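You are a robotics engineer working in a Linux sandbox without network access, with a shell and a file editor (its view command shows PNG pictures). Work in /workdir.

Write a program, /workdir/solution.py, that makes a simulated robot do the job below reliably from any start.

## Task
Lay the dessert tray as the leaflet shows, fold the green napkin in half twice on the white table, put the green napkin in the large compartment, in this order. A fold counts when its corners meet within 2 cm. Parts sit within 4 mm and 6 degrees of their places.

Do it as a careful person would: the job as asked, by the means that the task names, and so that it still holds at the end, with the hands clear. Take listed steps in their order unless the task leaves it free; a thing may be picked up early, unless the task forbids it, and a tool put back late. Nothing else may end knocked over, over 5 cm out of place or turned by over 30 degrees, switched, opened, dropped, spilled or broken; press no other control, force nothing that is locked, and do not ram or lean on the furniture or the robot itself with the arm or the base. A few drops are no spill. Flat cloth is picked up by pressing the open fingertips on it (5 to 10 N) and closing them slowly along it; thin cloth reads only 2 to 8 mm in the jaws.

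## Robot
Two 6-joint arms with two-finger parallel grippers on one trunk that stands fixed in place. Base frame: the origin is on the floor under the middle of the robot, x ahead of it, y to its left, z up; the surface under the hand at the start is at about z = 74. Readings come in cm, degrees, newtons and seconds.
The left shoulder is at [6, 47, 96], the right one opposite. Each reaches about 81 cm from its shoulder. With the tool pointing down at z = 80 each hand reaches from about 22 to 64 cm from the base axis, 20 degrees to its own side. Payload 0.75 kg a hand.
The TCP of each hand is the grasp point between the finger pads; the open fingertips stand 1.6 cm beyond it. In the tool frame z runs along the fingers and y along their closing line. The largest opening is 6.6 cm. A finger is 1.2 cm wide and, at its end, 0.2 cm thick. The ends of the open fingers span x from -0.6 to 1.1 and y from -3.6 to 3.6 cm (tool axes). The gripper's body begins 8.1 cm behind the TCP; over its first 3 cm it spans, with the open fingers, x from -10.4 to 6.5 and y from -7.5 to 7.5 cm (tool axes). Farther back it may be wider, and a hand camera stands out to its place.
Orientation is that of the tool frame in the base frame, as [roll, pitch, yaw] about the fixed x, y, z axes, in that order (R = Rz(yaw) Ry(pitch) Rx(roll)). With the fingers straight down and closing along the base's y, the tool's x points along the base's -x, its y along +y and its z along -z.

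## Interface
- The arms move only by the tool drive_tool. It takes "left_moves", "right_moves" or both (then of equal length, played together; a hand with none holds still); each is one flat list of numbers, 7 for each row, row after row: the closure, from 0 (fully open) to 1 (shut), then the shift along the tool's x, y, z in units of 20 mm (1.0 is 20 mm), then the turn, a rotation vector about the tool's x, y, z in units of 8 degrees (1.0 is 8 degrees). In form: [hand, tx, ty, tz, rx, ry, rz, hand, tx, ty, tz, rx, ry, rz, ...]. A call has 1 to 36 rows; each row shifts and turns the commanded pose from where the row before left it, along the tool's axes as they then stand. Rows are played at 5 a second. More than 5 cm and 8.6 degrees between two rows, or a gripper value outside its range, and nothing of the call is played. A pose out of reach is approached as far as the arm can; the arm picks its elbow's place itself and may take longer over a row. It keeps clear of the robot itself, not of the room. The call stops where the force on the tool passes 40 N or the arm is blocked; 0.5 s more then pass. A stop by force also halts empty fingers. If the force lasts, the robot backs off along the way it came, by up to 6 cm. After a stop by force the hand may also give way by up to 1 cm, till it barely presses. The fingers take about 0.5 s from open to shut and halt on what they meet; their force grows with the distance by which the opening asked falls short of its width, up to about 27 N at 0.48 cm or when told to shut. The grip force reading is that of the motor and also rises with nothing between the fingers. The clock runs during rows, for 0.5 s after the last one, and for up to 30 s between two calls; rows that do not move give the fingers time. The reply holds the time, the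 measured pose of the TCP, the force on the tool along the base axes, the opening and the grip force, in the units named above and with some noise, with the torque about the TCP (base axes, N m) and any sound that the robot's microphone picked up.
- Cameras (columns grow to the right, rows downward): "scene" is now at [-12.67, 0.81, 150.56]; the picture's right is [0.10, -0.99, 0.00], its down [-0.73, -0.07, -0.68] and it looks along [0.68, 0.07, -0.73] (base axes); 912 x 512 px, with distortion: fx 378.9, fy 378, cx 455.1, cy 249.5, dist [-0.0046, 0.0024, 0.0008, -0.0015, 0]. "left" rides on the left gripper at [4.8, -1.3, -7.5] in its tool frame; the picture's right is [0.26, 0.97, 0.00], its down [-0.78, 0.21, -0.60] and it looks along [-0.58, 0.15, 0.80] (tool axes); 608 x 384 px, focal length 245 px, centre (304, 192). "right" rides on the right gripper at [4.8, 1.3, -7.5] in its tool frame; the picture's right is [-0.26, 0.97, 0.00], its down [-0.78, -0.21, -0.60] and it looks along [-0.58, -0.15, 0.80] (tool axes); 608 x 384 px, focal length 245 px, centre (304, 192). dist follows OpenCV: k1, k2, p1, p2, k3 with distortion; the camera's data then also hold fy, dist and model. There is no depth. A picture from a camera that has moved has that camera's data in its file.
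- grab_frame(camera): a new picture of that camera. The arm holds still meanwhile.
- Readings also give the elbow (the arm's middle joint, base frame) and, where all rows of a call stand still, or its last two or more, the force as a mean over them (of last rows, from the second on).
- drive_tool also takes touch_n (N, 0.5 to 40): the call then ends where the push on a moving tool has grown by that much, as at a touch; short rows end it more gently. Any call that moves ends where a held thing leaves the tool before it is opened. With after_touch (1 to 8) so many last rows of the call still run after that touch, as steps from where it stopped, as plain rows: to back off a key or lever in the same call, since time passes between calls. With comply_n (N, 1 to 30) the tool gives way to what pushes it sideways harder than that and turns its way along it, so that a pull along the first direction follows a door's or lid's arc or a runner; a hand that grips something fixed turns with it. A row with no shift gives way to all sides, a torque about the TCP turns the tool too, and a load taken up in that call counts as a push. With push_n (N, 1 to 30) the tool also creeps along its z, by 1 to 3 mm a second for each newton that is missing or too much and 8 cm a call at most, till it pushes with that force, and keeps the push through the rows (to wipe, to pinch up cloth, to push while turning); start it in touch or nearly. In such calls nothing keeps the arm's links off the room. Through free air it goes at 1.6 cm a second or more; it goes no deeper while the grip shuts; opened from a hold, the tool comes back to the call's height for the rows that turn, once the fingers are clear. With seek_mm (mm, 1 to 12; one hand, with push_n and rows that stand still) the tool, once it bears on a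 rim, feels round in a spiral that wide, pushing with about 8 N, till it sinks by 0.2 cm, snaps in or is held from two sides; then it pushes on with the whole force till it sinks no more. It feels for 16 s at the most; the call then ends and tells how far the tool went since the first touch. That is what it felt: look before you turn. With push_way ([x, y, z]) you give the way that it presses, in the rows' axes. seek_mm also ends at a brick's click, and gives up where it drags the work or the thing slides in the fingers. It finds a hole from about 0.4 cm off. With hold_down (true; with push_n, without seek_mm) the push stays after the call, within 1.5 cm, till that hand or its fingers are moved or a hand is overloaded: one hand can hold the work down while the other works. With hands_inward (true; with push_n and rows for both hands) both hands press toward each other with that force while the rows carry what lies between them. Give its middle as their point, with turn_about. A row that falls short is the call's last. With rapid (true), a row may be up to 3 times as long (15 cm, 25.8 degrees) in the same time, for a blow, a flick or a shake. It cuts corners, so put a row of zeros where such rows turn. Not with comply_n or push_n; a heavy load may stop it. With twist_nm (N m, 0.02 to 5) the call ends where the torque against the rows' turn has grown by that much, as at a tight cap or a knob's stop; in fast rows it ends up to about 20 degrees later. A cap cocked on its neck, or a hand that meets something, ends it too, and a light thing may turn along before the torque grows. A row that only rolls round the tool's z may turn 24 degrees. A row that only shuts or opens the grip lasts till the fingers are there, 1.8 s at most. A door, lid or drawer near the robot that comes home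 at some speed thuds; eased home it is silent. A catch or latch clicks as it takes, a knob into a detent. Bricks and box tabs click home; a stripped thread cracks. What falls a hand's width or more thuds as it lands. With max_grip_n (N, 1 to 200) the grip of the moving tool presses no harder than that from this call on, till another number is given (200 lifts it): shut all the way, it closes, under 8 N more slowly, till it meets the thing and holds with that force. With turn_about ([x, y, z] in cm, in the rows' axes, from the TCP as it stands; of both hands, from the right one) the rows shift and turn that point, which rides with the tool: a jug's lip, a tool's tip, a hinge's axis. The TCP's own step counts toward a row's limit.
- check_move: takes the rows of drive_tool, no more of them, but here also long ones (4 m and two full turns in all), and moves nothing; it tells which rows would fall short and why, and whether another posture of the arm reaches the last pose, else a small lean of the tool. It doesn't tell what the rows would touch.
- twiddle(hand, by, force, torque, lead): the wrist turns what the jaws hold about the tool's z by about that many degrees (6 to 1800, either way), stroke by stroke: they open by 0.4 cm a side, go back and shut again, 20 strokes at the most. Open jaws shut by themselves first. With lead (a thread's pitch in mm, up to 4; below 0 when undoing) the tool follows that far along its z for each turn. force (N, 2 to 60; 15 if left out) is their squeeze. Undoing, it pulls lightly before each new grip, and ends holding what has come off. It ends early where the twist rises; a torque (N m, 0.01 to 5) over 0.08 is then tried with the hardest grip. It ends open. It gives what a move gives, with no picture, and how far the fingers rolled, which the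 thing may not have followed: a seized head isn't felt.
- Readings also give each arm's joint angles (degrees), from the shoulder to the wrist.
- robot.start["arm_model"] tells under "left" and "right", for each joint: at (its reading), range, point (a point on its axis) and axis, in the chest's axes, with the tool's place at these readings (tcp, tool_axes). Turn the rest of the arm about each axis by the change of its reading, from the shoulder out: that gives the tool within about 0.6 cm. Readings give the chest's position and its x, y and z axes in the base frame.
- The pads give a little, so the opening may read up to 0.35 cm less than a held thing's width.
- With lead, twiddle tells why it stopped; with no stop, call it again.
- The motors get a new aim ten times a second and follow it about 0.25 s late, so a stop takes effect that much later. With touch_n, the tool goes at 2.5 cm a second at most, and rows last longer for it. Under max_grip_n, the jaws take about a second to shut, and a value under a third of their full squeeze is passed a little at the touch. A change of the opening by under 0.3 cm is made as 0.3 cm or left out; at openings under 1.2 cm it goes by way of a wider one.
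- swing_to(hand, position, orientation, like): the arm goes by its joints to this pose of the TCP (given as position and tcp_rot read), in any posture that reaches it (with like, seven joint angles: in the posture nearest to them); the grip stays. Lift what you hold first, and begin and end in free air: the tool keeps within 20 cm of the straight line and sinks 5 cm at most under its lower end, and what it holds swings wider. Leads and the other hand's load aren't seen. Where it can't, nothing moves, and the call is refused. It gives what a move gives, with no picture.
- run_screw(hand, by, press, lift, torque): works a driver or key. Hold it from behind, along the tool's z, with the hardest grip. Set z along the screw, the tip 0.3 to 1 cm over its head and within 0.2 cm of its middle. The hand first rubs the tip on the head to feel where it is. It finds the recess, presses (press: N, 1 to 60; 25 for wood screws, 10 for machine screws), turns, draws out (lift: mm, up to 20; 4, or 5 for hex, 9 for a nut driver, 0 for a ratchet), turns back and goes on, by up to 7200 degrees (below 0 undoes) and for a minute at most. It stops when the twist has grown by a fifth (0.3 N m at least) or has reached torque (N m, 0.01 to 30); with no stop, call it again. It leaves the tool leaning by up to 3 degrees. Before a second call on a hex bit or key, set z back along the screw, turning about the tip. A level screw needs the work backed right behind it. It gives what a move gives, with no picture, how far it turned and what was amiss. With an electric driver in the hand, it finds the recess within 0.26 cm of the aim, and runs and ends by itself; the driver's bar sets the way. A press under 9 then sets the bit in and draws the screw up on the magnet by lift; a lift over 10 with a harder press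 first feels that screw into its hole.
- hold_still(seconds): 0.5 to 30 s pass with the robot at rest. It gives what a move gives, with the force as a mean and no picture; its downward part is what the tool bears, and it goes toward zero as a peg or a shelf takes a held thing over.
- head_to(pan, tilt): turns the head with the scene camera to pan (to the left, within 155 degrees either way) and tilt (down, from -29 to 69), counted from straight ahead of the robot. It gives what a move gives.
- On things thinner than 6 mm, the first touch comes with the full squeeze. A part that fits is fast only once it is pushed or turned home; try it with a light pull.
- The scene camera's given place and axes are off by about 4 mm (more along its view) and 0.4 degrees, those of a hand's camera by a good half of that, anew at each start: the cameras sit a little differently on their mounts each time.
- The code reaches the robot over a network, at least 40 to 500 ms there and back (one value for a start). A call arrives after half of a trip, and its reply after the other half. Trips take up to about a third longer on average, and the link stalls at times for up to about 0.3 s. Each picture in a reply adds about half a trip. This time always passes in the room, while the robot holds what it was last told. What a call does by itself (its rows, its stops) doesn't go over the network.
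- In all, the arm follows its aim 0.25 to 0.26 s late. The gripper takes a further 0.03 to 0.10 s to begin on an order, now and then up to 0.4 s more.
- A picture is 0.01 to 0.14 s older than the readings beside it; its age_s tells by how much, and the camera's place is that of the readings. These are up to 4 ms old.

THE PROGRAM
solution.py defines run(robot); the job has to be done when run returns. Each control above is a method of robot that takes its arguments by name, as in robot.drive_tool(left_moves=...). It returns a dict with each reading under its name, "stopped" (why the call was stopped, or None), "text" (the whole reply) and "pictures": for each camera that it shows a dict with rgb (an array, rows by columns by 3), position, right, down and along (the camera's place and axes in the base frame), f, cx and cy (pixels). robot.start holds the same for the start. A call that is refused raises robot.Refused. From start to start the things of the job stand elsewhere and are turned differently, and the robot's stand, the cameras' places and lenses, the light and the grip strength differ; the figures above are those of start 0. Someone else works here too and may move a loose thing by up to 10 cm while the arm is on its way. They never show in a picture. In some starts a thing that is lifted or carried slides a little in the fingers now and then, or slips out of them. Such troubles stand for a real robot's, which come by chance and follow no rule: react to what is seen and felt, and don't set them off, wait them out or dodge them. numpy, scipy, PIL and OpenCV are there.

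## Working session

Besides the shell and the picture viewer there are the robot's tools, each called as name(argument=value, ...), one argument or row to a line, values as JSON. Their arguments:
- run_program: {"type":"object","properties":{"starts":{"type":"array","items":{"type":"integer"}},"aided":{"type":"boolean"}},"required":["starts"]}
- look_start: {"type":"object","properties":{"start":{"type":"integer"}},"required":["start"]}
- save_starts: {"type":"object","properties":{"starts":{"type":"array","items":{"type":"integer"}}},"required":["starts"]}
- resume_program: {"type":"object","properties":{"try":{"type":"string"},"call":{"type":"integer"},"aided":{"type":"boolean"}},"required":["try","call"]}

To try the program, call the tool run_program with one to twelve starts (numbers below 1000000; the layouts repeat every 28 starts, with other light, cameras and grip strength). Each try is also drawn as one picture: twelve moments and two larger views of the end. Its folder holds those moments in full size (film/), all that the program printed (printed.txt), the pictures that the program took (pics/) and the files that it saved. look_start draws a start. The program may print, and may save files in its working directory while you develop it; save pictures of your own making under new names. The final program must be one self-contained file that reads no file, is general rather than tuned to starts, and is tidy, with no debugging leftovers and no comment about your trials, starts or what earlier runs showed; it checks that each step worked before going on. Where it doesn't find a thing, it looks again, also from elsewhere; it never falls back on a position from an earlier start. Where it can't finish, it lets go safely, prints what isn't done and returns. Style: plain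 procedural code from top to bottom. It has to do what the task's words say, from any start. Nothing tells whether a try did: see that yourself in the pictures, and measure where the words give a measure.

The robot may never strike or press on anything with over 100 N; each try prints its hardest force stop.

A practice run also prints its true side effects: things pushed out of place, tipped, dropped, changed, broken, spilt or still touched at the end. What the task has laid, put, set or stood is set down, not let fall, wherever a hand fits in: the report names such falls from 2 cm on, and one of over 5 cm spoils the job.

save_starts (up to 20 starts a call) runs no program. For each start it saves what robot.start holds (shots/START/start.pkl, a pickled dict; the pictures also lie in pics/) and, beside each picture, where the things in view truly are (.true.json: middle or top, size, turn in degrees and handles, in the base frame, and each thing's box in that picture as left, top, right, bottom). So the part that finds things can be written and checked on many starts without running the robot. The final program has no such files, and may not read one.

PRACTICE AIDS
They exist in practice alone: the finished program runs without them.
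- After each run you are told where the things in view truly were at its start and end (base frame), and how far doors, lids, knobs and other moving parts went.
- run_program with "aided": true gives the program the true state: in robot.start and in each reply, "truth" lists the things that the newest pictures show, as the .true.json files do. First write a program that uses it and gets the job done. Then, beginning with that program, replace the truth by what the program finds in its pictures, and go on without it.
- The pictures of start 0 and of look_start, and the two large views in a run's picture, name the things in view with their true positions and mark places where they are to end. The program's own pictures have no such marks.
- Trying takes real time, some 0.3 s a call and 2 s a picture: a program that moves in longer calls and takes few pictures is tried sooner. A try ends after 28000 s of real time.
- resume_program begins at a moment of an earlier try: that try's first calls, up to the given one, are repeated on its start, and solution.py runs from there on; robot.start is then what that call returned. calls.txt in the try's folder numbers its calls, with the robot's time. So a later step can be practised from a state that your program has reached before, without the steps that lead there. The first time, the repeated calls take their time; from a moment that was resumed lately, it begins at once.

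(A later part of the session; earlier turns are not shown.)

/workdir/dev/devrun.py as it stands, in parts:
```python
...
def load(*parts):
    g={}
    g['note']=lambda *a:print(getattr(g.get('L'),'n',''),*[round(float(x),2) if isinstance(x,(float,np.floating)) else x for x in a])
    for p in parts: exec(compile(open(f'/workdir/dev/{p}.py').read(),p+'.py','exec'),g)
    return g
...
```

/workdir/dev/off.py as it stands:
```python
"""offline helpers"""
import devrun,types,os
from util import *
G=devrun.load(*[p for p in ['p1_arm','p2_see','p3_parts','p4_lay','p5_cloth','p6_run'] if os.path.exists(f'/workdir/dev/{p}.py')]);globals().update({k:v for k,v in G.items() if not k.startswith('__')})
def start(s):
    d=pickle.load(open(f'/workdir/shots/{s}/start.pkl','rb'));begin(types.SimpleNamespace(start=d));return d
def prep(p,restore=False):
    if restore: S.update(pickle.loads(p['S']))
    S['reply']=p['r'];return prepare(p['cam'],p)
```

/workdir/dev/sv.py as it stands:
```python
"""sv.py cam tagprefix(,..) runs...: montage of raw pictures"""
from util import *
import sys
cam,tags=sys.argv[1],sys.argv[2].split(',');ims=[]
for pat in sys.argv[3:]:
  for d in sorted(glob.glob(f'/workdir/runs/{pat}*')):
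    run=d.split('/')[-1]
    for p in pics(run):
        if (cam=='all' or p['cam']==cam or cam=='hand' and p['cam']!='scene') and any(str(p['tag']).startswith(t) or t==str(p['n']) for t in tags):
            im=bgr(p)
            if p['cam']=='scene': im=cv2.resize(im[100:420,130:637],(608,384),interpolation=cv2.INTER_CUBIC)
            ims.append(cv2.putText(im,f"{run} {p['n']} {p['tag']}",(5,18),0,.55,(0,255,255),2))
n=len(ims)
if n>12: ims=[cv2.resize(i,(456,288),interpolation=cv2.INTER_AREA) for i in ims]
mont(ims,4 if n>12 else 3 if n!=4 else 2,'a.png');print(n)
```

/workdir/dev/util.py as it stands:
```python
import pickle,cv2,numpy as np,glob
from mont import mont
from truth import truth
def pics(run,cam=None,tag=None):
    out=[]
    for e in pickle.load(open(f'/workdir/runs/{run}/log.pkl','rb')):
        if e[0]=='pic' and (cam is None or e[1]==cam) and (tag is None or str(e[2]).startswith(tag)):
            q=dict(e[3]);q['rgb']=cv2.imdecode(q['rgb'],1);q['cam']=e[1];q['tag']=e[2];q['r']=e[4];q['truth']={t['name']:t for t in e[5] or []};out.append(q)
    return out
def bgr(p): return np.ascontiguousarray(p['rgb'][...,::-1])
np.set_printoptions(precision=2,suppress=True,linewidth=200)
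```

run_program(
  starts=[2,3,10,12,19,23,27,25],
  aided=true,
)

```text
start 2: the program ran to its end; ended at 118 s after 59 calls; force stops 0; side effects: none; picture: runs/017_start2/film.png
truly, at the start (base frame, cm): dessert tray middle [37.9, -40.8, 75.0], turned 178.0 degrees; mousse glass middle [41.1, -8.3, 77.2], turned -163.0 degrees; cherry middle [44.8, -17.5, 75.0], turned 114.0 degrees; cream jug middle [29.1, -7.7, 76.5], turned 22.0 degrees; jug lid middle [52.5, -11.1, 75.3], turned 150.0 degrees; macaron middle [50.7, -5.0, 75.0], turned -176.0 degrees; small spoon middle [33.5, -17.0, 74.5], turned 0.0 degrees; green napkin middle [50.8, 21.2, 76.4], its own corners [[54.9, 17.9, 74.1], [48.7, 10.7, 74.3], [46.3, 18.0, 78.9], [59.0, 32.8, 74.1]], 22% lying open; white table top [52.5, 0.0, 74.0], turned -90.0 degrees; large compartment top [37.7, -48.0, 74.5], turned 178.0 degrees; dessert tray leaflet middle [74.2, 2.2, 87.3], turned -87.0 degrees
truly, at the end (base frame, cm): dessert tray middle [37.9, -40.8, 75.0], turned 178.0 degrees; mousse glass middle [45.1, -32.5, 77.8], turned 175.0 degrees; cherry middle [44.8, -17.5, 75.0], turned 114.0 degrees; cream jug middle [37.7, -32.2, 77.1], turned -16.0 degrees; jug lid middle [52.5, -11.1, 75.3], turned 150.0 degrees; macaron middle [30.5, -32.2, 75.6], turned 168.0 degrees; small spoon middle [33.5, -17.0, 74.5], turned 0.0 degrees; green napkin middle [29.8, 10.7, 74.7], its own corners [[40.4, -0.7, 74.1], [25.4, -7.3, 74.1], [30.5, 21.9, 74.2], [37.0, 27.0, 74.1]], 57% lying open; white table top [52.5, 0.0, 74.0], turned -90.0 degrees; large compartment top [37.7, -48.0, 74.5], turned 178.0 degrees

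start 3: the program ran to its end; ended at 236 s after 110 calls; force stops 0; side effects: none; picture: runs/017_start3/film.png
truly, at the start (base frame, cm): dessert tray middle [44.5, -46.2, 75.0], turned -172.0 degrees; mousse glass middle [37.2, -13.5, 77.2], turned -76.0 degrees; cherry middle [57.5, 0.5, 75.0], turned -68.0 degrees; cream jug middle [52.5, -15.9, 76.5], turned -86.0 degrees; jug lid middle [45.6, -8.8, 75.3], turned -26.0 degrees; macaron middle [54.4, -5.7, 75.0], turned -67.0 degrees; small spoon middle [35.8, -2.4, 74.5], turned 69.0 degrees; green napkin middle [51.3, 13.0, 76.2], its own corners [[56.7, 10.4, 74.1], [50.6, 3.6, 74.6], [45.9, 7.7, 76.0], [56.3, 22.3, 74.1]], 21% lying open; white table top [57.5, -5.0, 74.0], turned -90.0 degrees; large compartment top [45.5, -53.4, 74.5], turned -172.0 degrees
truly, at the end (base frame, cm): dessert tray middle [43.3, -46.5, 75.0], turned -171.0 degrees; mousse glass middle [49.0, -37.2, 77.8], turned -114.0 degrees; cherry middle [47.2, 81.9, 75.0], turned 14.0 degrees; cream jug middle [52.5, -15.9, 76.5], turned -86.0 degrees; jug lid middle [49.1, -31.0, 76.1], turned -51.0 degrees; macaron middle [35.2, -38.4, 75.8], turned -91.0 degrees; small spoon middle [44.2, -29.2, 75.9], turned 41.0 degrees; green napkin middle [42.6, 23.0, 76.0], its own corners [[41.4, 16.1, 74.1], [37.0, 26.6, 75.0], [51.4, 21.8, 74.1], [53.1, 23.3, 74.1]], 26% lying open; white table top [57.5, -5.0, 74.0], turned -90.0 degrees; large compartment top [44.4, -53.7, 74.5], turned -171.0 degrees

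start 10: the program ran to its end; ended at 213 s after 88 calls; force stops 2, the hardest at 40 N; side effects: none; picture: runs/017_start10/film.png
truly, at the start (base frame, cm): dessert tray middle [57.2, -34.3, 75.0], turned -89.0 degrees; mousse glass middle [56.5, 5.0, 77.2], turned 41.0 degrees; cherry middle [50.6, -16.0, 75.0], turned -168.0 degrees; cream jug middle [48.7, -9.0, 76.5], turned -104.0 degrees; jug lid middle [44.6, 1.2, 75.3], turned -7.0 degrees; macaron middle [63.4, -6.7, 75.0], turned 66.0 degrees; small spoon middle [38.6, 8.5, 74.5], turned -178.0 degrees; green napkin middle [52.2, 31.4, 76.4], its own corners [[56.9, 28.7, 74.1], [53.4, 22.1, 75.4], [47.7, 31.3, 74.1], [56.6, 42.6, 74.1]], 20% lying open; white table top [57.5, 10.0, 74.0], turned -90.0 degrees; large compartment top [64.4, -34.2, 74.5], turned -89.0 degrees
truly, at the end (base frame, cm): dessert tray middle [56.7, -35.0, 75.0], turned -89.0 degrees; mousse glass middle [62.4, 82.4, 77.2], turned 113.0 degrees; cherry middle [50.6, -16.0, 75.0], turned -168.0 degrees; cream jug middle [49.8, -9.1, 76.5], turned -111.0 degrees; jug lid middle [52.0, 81.7, 75.3], turned 83.0 degrees; macaron middle [69.0, -10.6, 75.0], turned 63.0 degrees; small spoon middle [37.8, 79.7, 74.5], turned -82.0 degrees; green napkin middle [35.2, 12.2, 74.8], its own corners [[52.1, 11.3, 74.1], [26.7, -6.9, 74.1], [44.0, 17.9, 74.1], [33.4, 29.7, 74.1]], 48% lying open; white table top [57.5, 10.0, 74.0], turned -90.0 degrees; large compartment top [63.9, -34.9, 74.5], turned -89.0 degrees

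start 12: the program ran to its end; ended at 160 s after 76 calls; force stops 0; side effects: none; picture: runs/017_start12/film.png
truly, at the start (base frame, cm): dessert tray middle [48.6, -44.9, 75.0], turned 87.0 degrees; mousse glass middle [56.5, -23.8, 77.2], turned 156.0 degrees; cherry middle [41.3, -18.8, 75.0], turned 5.0 degrees; cream jug middle [45.4, -10.5, 76.5], turned -75.0 degrees; jug lid middle [54.6, -11.4, 75.3], turned 97.0 degrees; macaron middle [44.6, 0.7, 75.0], turned 97.0 degrees; small spoon middle [30.1, -0.8, 74.5], turned 48.0 degrees; green napkin middle [47.4, 19.9, 76.3], its own corners [[51.2, 16.8, 74.1], [44.4, 11.3, 74.3], [41.4, 16.1, 74.1], [56.3, 30.2, 74.1]], 22% lying open; white table top [52.5, 0.0, 74.0], turned -90.0 degrees; large compartment top [41.4, -44.5, 74.5], turned 87.0 degrees; dessert tray leaflet middle [75.0, 1.5, 87.3], turned -90.0 degrees
truly, at the end (base frame, cm): dessert tray middle [48.3, -45.1, 75.0], turned 86.0 degrees; mousse glass middle [56.5, -23.8, 77.2], turned 156.0 degrees; cherry middle [41.3, -18.8, 75.0], turned 5.0 degrees; cream jug middle [56.9, -45.1, 77.1], turned -114.0 degrees; jug lid middle [54.6, -11.4, 75.3], turned 97.0 degrees; macaron middle [41.6, 81.7, 75.0], turned -169.0 degrees; small spoon middle [65.2, -46.8, 76.1], turned -15.0 degrees; green napkin middle [32.0, 12.0, 74.8], its own corners [[44.7, 11.5, 74.1], [25.3, -10.1, 74.1], [36.4, 17.0, 74.1], [26.8, 31.1, 74.1]], 51% lying open; white table top [52.5, 0.0, 74.0], turned -90.0 degrees; large compartment top [41.1, -44.7, 74.5], turned 86.0 degrees

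start 19: the program ran to its end; ended at 214 s after 103 calls; force stops 0; side effects: none; picture: runs/017_start19/film.png
truly, at the start (base frame, cm): dessert tray middle [41.5, -35.6, 75.0], turned -178.0 degrees; mousse glass middle [53.6, 4.3, 77.2], turned 6.0 degrees; cherry middle [68.1, -14.9, 75.0], turned 120.0 degrees; cream jug middle [50.0, -7.3, 76.5], turned 169.0 degrees; jug lid middle [38.6, 1.8, 75.3], turned 149.0 degrees; macaron middle [45.0, 4.1, 75.0], turned -95.0 degrees; small spoon middle [33.4, -8.3, 74.5], turned -49.0 degrees; green napkin middle [44.3, 26.5, 76.3], its own corners [[51.0, 24.0, 74.1], [47.3, 16.7, 74.7], [36.5, 23.4, 74.1], [53.4, 37.9, 74.1]], 24% lying open; large compartment top [41.8, -42.8, 74.5], turned -178.0 degrees
truly, at the end (base frame, cm): dessert tray middle [41.5, -35.6, 75.0], turned -178.0 degrees; mousse glass middle [61.3, 83.0, 77.2], turned 81.0 degrees; cherry middle [68.1, -14.9, 75.0], turned 120.0 degrees; cream jug middle [40.7, -27.2, 77.1], turned 161.0 degrees; jug lid middle [51.5, 82.7, 75.3], turned -117.0 degrees; macaron middle [40.7, 82.7, 75.0], turned -2.0 degrees; small spoon middle [42.4, -22.7, 76.1], turned -66.0 degrees; green napkin middle [40.0, 27.8, 75.5], its own corners [[33.6, 30.6, 74.1], [39.4, 34.9, 74.1], [56.4, 26.7, 74.1], [52.6, 26.7, 74.7]], 26% lying open; white table top [57.5, 5.0, 74.0], turned -90.0 degrees; large compartment top [41.8, -42.8, 74.5], turned -178.0 degrees

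start 23: the program ran to its end; ended at 153 s after 63 calls; force stops 0; side effects: none; picture: runs/017_start23/film.png
truly, at the start (base frame, cm): dessert tray middle [58.2, -38.3, 75.0], turned 80.0 degrees; mousse glass middle [36.9, -15.8, 77.2], turned 90.0 degrees; cherry middle [43.6, -9.2, 75.0], turned 107.0 degrees; cream jug middle [54.9, -18.6, 76.5], turned -154.0 degrees; jug lid middle [59.9, -10.6, 75.3], turned 75.0 degrees; macaron middle [57.0, -3.2, 75.0], turned 27.0 degrees; small spoon middle [25.1, -19.7, 74.5], turned -113.0 degrees; green napkin middle [51.0, 19.8, 76.0], its own corners [[55.7, 14.7, 74.1], [48.9, 8.7, 75.7], [44.3, 25.9, 77.4], [58.0, 29.0, 74.1]], 19% lying open; white table top [52.5, 0.0, 74.0], turned -90.0 degrees; large compartment top [51.1, -37.1, 74.5], turned 80.0 degrees; dessert tray leaflet middle [74.3, 7.5, 87.3], turned -90.0 degrees
truly, at the end (base frame, cm): dessert tray middle [58.4, -37.8, 75.0], turned 81.0 degrees; mousse glass middle [36.9, -15.8, 77.2], turned 90.0 degrees; cherry middle [43.6, -9.2, 75.0], turned 107.0 degrees; cream jug middle [54.9, -18.6, 76.5], turned -154.0 degrees; jug lid middle [59.9, -10.6, 75.3], turned 75.0 degrees; macaron middle [68.0, -32.1, 75.6], turned 2.0 degrees; small spoon middle [25.1, -19.7, 74.5], turned -113.0 degrees; green napkin middle [34.3, 10.5, 74.6], its own corners [[36.4, 23.2, 75.6], [31.6, 23.9, 74.1], [44.5, -3.2, 74.1], [26.9, -7.0, 74.1]], 50% lying open; white table top [52.5, 0.0, 74.0], turned -90.0 degrees; large compartment top [51.3, -36.7, 74.5], turned 81.0 degrees

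start 27: the program ran to its end; ended at 196 s after 89 calls; force stops 0; side effects: dt cherry on the floor; picture: runs/017_start27/film.png
truly, at the start (base frame, cm): dessert tray middle [48.1, -41.1, 75.0], turned -94.0 degrees; mousse glass middle [32.4, -10.1, 77.2], turned 9.0 degrees; cherry middle [53.5, -1.4, 75.0], turned 46.0 degrees; cream jug middle [45.7, -19.4, 76.5], turned 136.0 degrees; jug lid middle [61.3, -13.3, 75.3], turned -58.0 degrees; macaron middle [59.7, 0.7, 75.0], turned -162.0 degrees; small spoon middle [37.9, 5.8, 74.5], turned 12.0 degrees; green napkin middle [54.4, 22.0, 76.2], its own corners [[60.3, 20.1, 74.1], [53.7, 12.6, 74.4], [49.4, 17.0, 74.2], [60.0, 33.4, 74.1]], 22% lying open; white table top [57.5, 5.0, 74.0], turned -90.0 degrees; large compartment top [55.4, -41.5, 74.5], turned -94.0 degrees
truly, at the end (base frame, cm): dessert tray middle [48.1, -41.1, 75.0], turned -94.0 degrees; mousse glass middle [40.0, -33.6, 77.8], turned -23.0 degrees; cherry middle [34.5, -57.5, 1.1], turned -14.0 degrees; cream jug middle [45.7, -19.4, 76.5], turned 136.0 degrees; jug lid middle [61.3, -13.3, 75.3], turned -58.0 degrees; macaron middle [42.0, 81.6, 75.0], turned -78.0 degrees; small spoon middle [35.5, 84.6, 74.5], turned 115.0 degrees; green napkin middle [36.4, 12.0, 74.7], its own corners [[52.7, 8.1, 74.1], [30.2, 30.6, 76.1], [49.4, 16.4, 74.6], [29.8, -7.8, 75.0]], 50% lying open; white table top [57.5, 5.0, 74.0], turned -90.0 degrees; large compartment top [55.4, -41.5, 74.5], turned -94.0 degrees

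start 25: the program ran to its end; ended at 205 s after 96 calls; force stops 0; side effects: none; picture: runs/017_start25/film.png
truly, at the start (base frame, cm): dessert tray middle [53.8, -35.0, 75.0], turned 175.0 degrees; mousse glass middle [51.1, -9.5, 77.2], turned -16.0 degrees; cherry middle [62.8, -10.7, 75.0], turned 43.0 degrees; cream jug middle [43.3, 12.5, 76.5], turned -129.0 degrees; jug lid middle [60.8, 7.8, 75.3], turned 150.0 degrees; macaron middle [36.3, -21.7, 75.0], turned 152.0 degrees; small spoon middle [49.1, 1.7, 74.5], turned 40.0 degrees; green napkin middle [49.5, 24.7, 76.0], its own corners [[55.3, 25.7, 74.1], [54.3, 16.5, 75.0], [47.9, 17.8, 76.0], [47.9, 36.7, 74.1]], 22% lying open; white table top [62.5, 5.0, 74.0], turned -90.0 degrees; large compartment top [53.2, -42.2, 74.5], turned 175.0 degrees
truly, at the end (base frame, cm): dessert tray middle [53.8, -34.6, 75.0], turned 175.0 degrees; mousse glass middle [61.5, -26.8, 77.8], turned -34.0 degrees; cherry middle [62.8, -10.7, 75.0], turned 43.0 degrees; cream jug middle [55.7, 76.2, 76.0], turned 30.0 degrees; jug lid middle [53.0, 83.6, 75.3], turned -151.0 degrees; macaron middle [36.3, -21.7, 75.0], turned 152.0 degrees; small spoon middle [56.5, -19.8, 75.3], turned 7.0 degrees; green napkin middle [48.6, 34.8, 75.4], its own corners [[51.3, 36.0, 74.1], [36.6, 32.8, 74.1], [55.7, 34.8, 74.2], [53.9, 36.3, 74.1]], 31% lying open; white table top [62.5, 5.0, 74.0], turned -90.0 degrees; large compartment top [53.2, -41.8, 74.5], turned 175.0 degrees
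```

```bash
cd /workdir/dev; for d in ../runs/017*; do echo ${d##*/} $(grep -e ^real $d/out.txt) $(grep 'pinched \[' $d/out.txt | awk '{print $1":"$NF}'); done; grep -h -e stretch -e span ../runs/017_start{2,27}/out.txt; python sv.py scene trail,laid 017
```

```text
017_start10 real 463 42:0.28 55:0.0 63:0.0 71:0.17
017_start12 real 409 30:0.99 43:0.0 51:0.0 59:0.15
017_start19 real 582 42:0.19 57:0.22 70:0.0 78:0.0 86:0.0
017_start2 real 347 29:0.22 42:0.19
017_start23 real 467 18:0.22 33:0.22 46:0.18
017_start25 real 509 35:0.24 50:0.21 63:0.0 71:0.0 79:0.0
017_start27 real 477 36:0.23 51:0.17 64:0.0 72:0.17
017_start3 real 548 41:0.27 56:0.0 64:0.16 77:0.0 85:0.0 93:0.0
43 span 24.82
46 stretch -1 -1.19 [ 7.8 -6.1  1.1] [-4.8 -7.6 -1.7] 0.22 0.19
47 stretch 0 0.02 [ 9.9 -7.4  2.9] [-8.2 -7.7 -4.2] 0.22 0.19
49 stretch 1 0.96 [ 9.6 -7.3  2.6] [8.6 9.4 2.1] 0.22 0.19
50 stretch 2 1.86 [10.3 -7.9  1.5] [10.2 14.2  4.7] 0.22 0.19
52 stretch 3 2.84 [ 9.2 -8.6  2.1] [-1.2  2.2 -8.3] 0.22 0.19
53 stretch 4 3.63 [ 10.1 -10.4   2.1] [ 0.   4.3 -7.3] 0.22 0.19
73 span 30.68
76 stretch -1 -0.99 [11.7 -5.5  2.8] [11.2 10.   4.2] 0.17 0.17
77 stretch 0 0.02 [11.1 -4.3  2. ] [9.4 9.6 3.5] 0.17 0.17
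79 stretch 1 1.0 [10.8 -5.3  2. ] [8.9 7.6 3.3] 0.17 0.17
80 stretch 2 1.95 [11.8 -4.2  2.4] [8.1 8.1 2.2] 0.17 0.17
82 stretch 3 2.94 [12.2 -3.7  2.8] [-3.3 -2.6  0.6] 0.17 0.17
83 stretch 4 4.06 [11.6 -3.7  2.7] [-9.1 -7.8 -5.5] 0.17 0.17
21
```

View /workdir/dev/a.png

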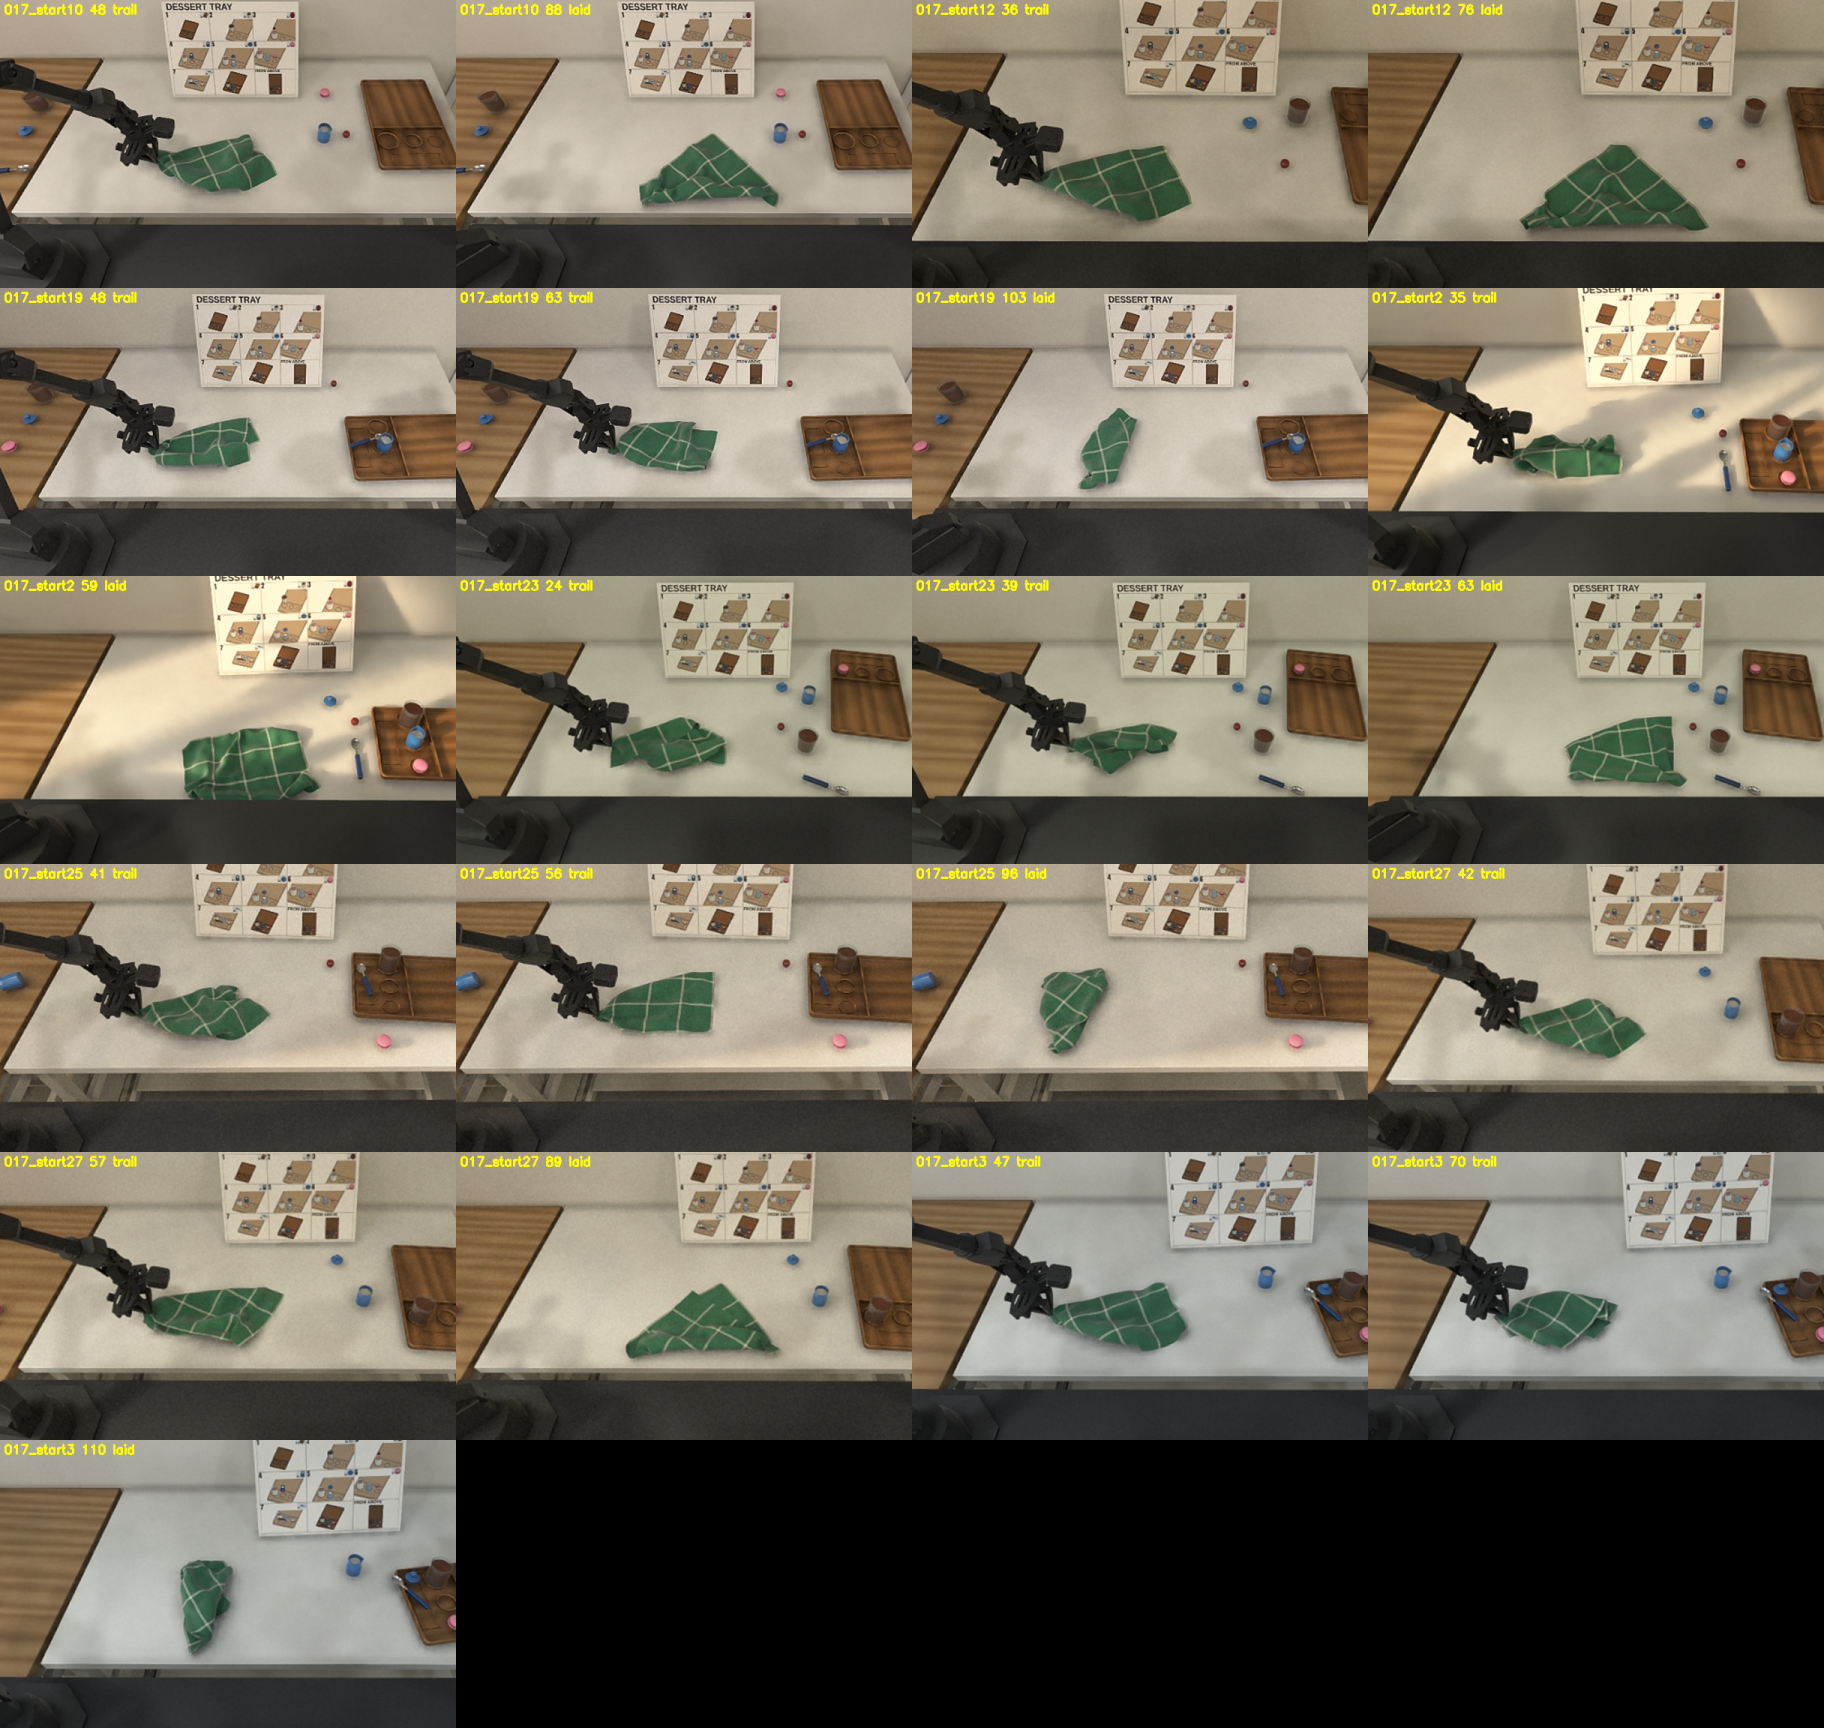

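```bash
cd /workdir/dev; for s in 10 12 19 25 27 3 2 23; do grep -A4 'pose right' ../runs/017_start$s/out.txt | grep -e pose -e refined -e 'pinched \[' | tr -s ' ' | paste - - - | cut -c1-170; done; python sv.py right pressed,pinched 017_start10 017_start12 017_start25 017_start27
```

```text
48 pose right [ 2.32 73.22 30. ]	50 refined [-0.43 0.11] 99.2 0.24 -0.05	55 pinched [0.39 0.73 0.14] 0.0
56 pose right [ 2.44 73.22 30. ]	58 refined [0.32 1.04] 94.0 0.3 -3.26	63 pinched [0.31 0.89 0.13] 0.0
64 pose right [ 2.58 73.22 30. ]	66 refined [-0.67 2.7 ] 119.85 0.14 -7.68	71 pinched [0.27 0.72 0.17] 0.17
36 pose right [ 1.31 68.51 15. ]	38 refined [-0.71 0.08] 98.92 0.25 -1.4	43 pinched [ 0.2 0.59 -0.26] 0.0
44 pose right [ 1.46 68.51 15. ]	46 refined [-0.75 0.2 ] 86.5 0.18 -3.66	51 pinched [ 0.1 0.49 -0.25] 0.0
52 pose right [ 1.65 68.51 15. ]	54 refined [-0.93 -0. ] 81.7 0.25 -5.03	59 pinched [ 0.16 0.56 -0.25] 0.15
63 pose right [1098.44 131.01 0. ]	65 refined [-8.02 1.15] 71.19 0.17 -6.71	70 pinched [-5.95 -8.6 1.25] 0.0
71 pose right [1098.44 131.01 0. ]	73 refined [-7.95 0.84] 60.81 0.83 -7.62	78 pinched [-5.82 -8.52 1.82] 0.0
79 pose right [1098.44 131.01 0. ]	81 refined [-8.7 1.05] 53.6 0.64 -6.71	86 pinched [-5.62 -8.88 1.51] 0.0
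56 pose right [1098.44 136.52 0. ]	58 refined [-15.27 -0.57] 70.56 0.37 3.37	63 pinched [-12.13 -13.72 2.55] 0.0
64 pose right [1098.44 136.52 0. ]	66 refined [-0.87 -0.07] 93.53 0.56 -7.65	71 pinched [-11.56 -13.58 1.6 ] 0.0
72 pose right [1098.44 136.52 0. ]	74 refined [-0.5 -0.36] 80.12 0.85 -8.37	79 pinched [-11.58 -13.68 2.02] 0.0
57 pose right [ 8.24 96.38 50. ]	59 refined [0.23 0.1 ] 89.24 0.38 15.05	64 pinched [-0.15 1.03 0.42] 0.0
65 pose right [ 8.46 96.38 50. ]	67 refined [1.56 1.29] 73.33 0.54 18.45	72 pinched [0.12 1.08 0.44] 0.17
70 pose right [1017.63 97.45 60. ]	72 refined [ 0.59 -0.89] 62.05 0.77 12.75	77 pinched [-0.2 -1.03 2.09] 0.0
78 pose right [1021.49 97.45 60. ]	80 refined [0.87 0.32] 78.54 0.38 22.74	85 pinched [-0.17 -2.15 3.22] 0.0
86 pose right [1028.28 97.45 60. ]	88 refined [1.07 0.95] 77.11 0.37 24.07	93 pinched [-0.25 -2.8 3.98] 0.0
35 pose right [ 3.15 44.85 30. ]	37 refined [-0.25 0.04] 83.12 0.25 3.61	42 pinched [ 0.5 0.59 -0.24] 0.19
39 pose right [ 5.92 95.39 40. ]	41 refined [-0.1 -0.72] 81.34 0.57 13.48	46 pinched [ 0.14 0.9 -0.33] 0.18
22
```

View /workdir/dev/a.png

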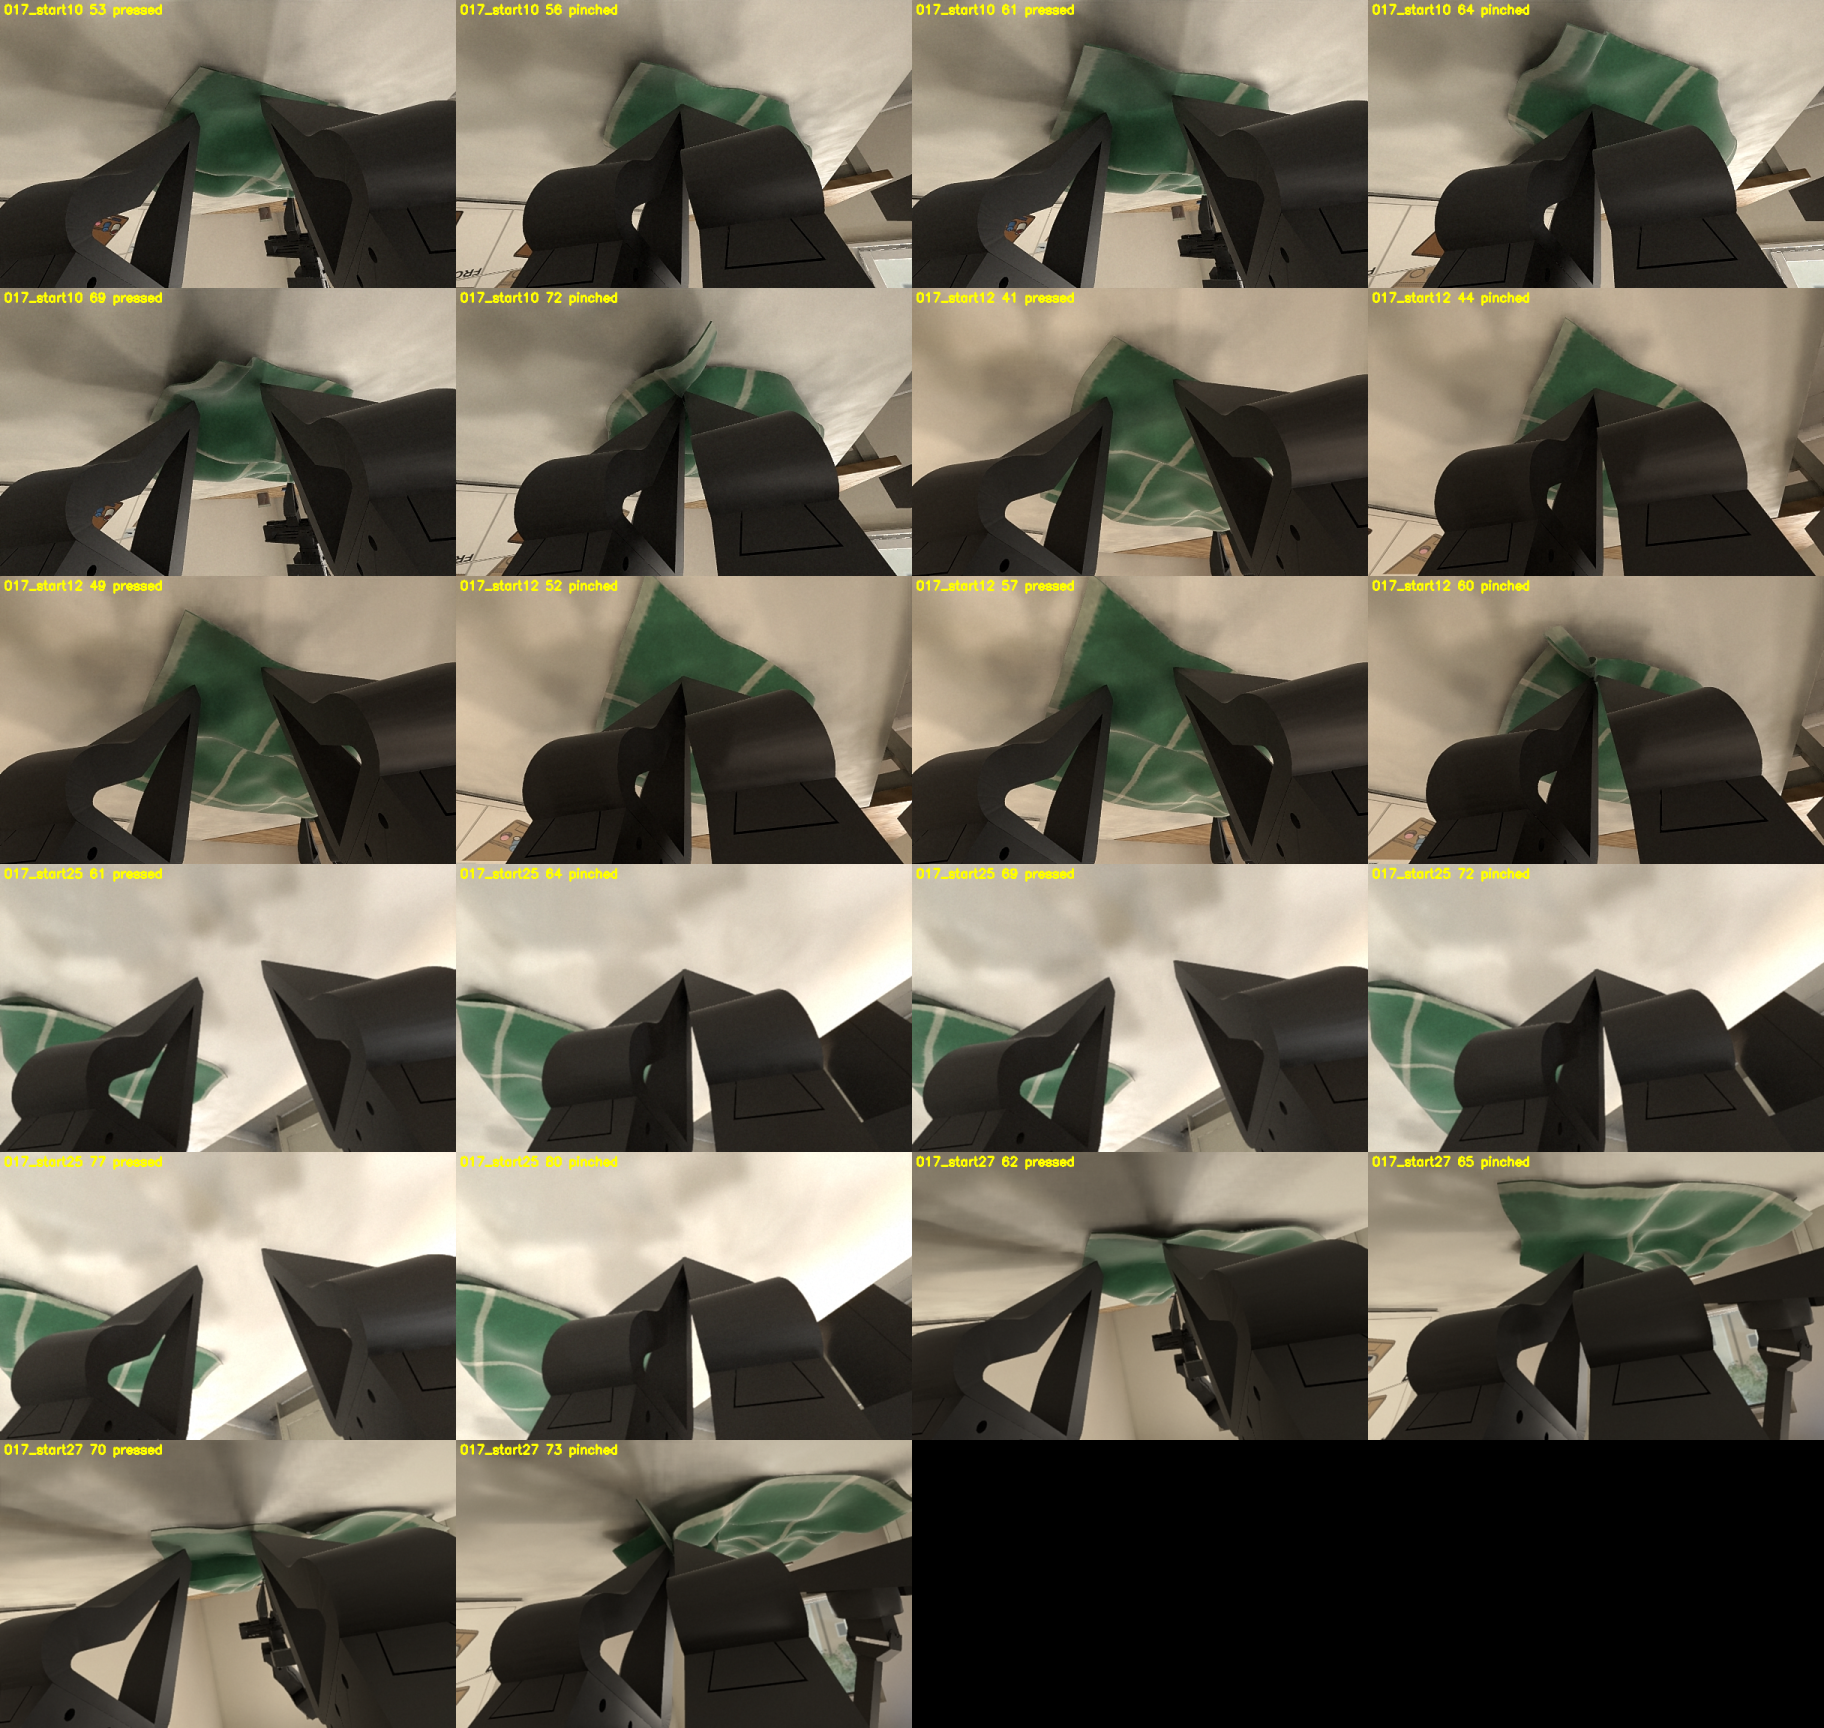

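```bash
cd /workdir/dev; python - <<'E'
from off import *
for run in ('017_start12','017_start10'):
  for e in pickle.load(open(f'/workdir/runs/{run}/log.pkl','rb')):
    if e[0]=='pic': S.update(pickle.loads(e[3]['S']));continue
    if 'pinch' in e[2] and 'right_moves' in e[1] and 38<e[4]<72:
        S['reply']=r=e[3];p,R=tcp('right');t=[p+R@[x,y,TIP] for y in(-1.8,1.8) for x in(.85,)]
        print(e[4],'push' if 'push_n' in e[1] else '    ',r['t'],np.array(t)[:,2]-74,p[:2],r['right_force'],r['right_torque'],r['right_gripper_width'],r['right_grip_force'])
        if e[4] in(40,42): print(r['text'][:200].split('left_pos')[0],'...',r['text'][-150:])
E
```

```text
39      99.3 [0.33 0.34] [31.14  6.55] [-4.5, -12.7, 4.2] [-0.29, 0.26, 0.0] 3.59 0.1
40 push 100.7 [-0.13 -0.13] [31.34  7.04] [-6.9, -15.8, 9.0] [-0.31, 0.27, 0.02] 3.59 0.0
t: 100.7
 ... -170.0]
chest position: [-0.01, 0.0, 96.01]
chest axes: [[1.0, 0.0, 0.0001], [0.0, 1.0, 0.0001], [-0.0001, -0.0001, 1.0]]
head pan, tilt: [-0.1, 50.0]
42 push 103.8 [-0.12 -0.13] [31.45  7.52] [-7.4, -17.5, 9.1] [0.1, -0.08, 0.04] 0.0 25.4
t: 103.8
 ... 70.0]
chest position: [-0.01, -0.01, 96.01]
chest axes: [[1.0, 0.0, 0.0001], [0.0, 1.0, 0.0001], [-0.0001, -0.0001, 1.0]]
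head pan, tilt: [-0.1, 50.0]
43      105.2 [1.51 1.52] [31.18  6.9 ] [0.8, 0.2, -7.6] [0.33, -0.04, -0.01] 0.0 26.1
45      107.5 [8.25 8.24] [31.52  5.14] [8.9, 19.7, -3.4] [-0.34, 0.04, 0.0] 6.6 0.0
47      109.8 [0.77 0.79] [31.25  7.3 ] [-7.4, -16.9, 5.3] [-0.3, 0.25, 0.02] 3.61 0.0
48 push 111.3 [-0.13 -0.11] [31.46  7.71] [-7.2, -16.9, 6.0] [-0.28, 0.21, -0.03] 3.61 0.0
50 push 114.6 [-0.14 -0.12] [31.74  8.39] [-6.5, -15.8, 10.6] [-0.03, 0.13, -0.04] 0.0 26.1
51      116.1 [1.5  1.49] [31.6   7.84] [-0.1, -1.4, -7.1] [0.35, -0.08, 0.03] 0.0 26.1
53      118.4 [8.13 8.12] [31.7   5.57] [9.3, 20.5, -3.6] [-0.31, 0.06, 0.0] 6.6 0.0
55      120.7 [0.92 0.93] [31.45  7.84] [-7.7, -17.2, 5.2] [-0.31, 0.18, -0.02] 3.61 0.0
56 push 122.2 [-0.12 -0.11] [31.6   8.24] [-7.9, -17.4, 5.0] [-0.32, 0.19, -0.02] 3.61 0.1
58 push 125.7 [-0.13 -0.13] [31.91  9.08] [-9.2, -18.2, 9.8] [0.21, -0.15, 0.04] 0.15 33.1
59      127.1 [1.65 1.66] [31.72  8.65] [-1.0, -3.0, -5.8] [0.3, -0.06, -0.07] 0.15 33.0
49      146.5 [8.03 8.04] [35.67  3.38] [-9.8, -13.1, 2.7] [0.22, -0.3, -0.08] 6.6 0.0
51      148.7 [0.56 0.56] [36.54  7.08] [-8.1, -14.2, 6.1] [-0.21, 0.29, 0.1] 3.6 0.1
52 push 150.2 [0.17 0.16] [36.85  7.89] [-8.5, -15.3, 8.8] [-0.15, 0.29, 0.04] 3.6 0.1
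54 push 160.2 [0.16 0.12] [37.24  9.04] [-2.0, -3.5, 11.1] [0.05, -0.18, 0.03] 0.0 25.8
55      161.8 [0.93 0.96] [36.78  8.27] [-0.7, -0.2, -6.6] [0.3, -0.17, -0.09] 0.0 26.0
57      164.1 [8.23 8.24] [36.03  3.79] [11.8, 16.3, -4.1] [-0.32, 0.2, 0.15] 6.6 0.0
59      166.5 [0.99 0.97] [37.5   8.94] [-11.5, -18.0, 3.7] [0.31, -0.19, -0.1] 3.6 0.0
60 push 168.0 [0.17 0.15] [37.71  9.65] [-11.0, -18.4, 7.0] [0.32, -0.2, -0.08] 3.6 0.0
62 push 172.2 [0.15 0.13] [38.1 10.8] [-9.9, -15.0, 12.8] [-0.11, 0.04, 0.03] 0.0 25.4
63      173.7 [1.06 1.07] [37.68 10.02] [-0.7, -0.7, -8.4] [0.37, -0.17, -0.13] 0.0 25.9
65      175.9 [8.34 8.35] [36.19  4.66] [10.4, 16.8, -4.1] [-0.31, 0.23, 0.12] 6.6 0.1
67      178.2 [0.91 0.89] [37.24  8.34] [-8.2, -15.0, 5.1] [-0.27, 0.34, 0.09] 3.6 0.0
68 push 179.6 [0.22 0.18] [37.57  9.11] [-10.7, -16.7, 5.6] [0.21, -0.04, -0.06] 3.6 0.1
70 push 183.5 [0.15 0.12] [37.89 10.28] [-3.0, -4.6, 11.2] [-0.41, 0.19, 0.15] 0.17 32.8
71      184.9 [1.18 1.2 ] [37.64  9.52] [-0.1, 0.0, -7.6] [0.31, -0.17, -0.06] 0.17 32.8
```

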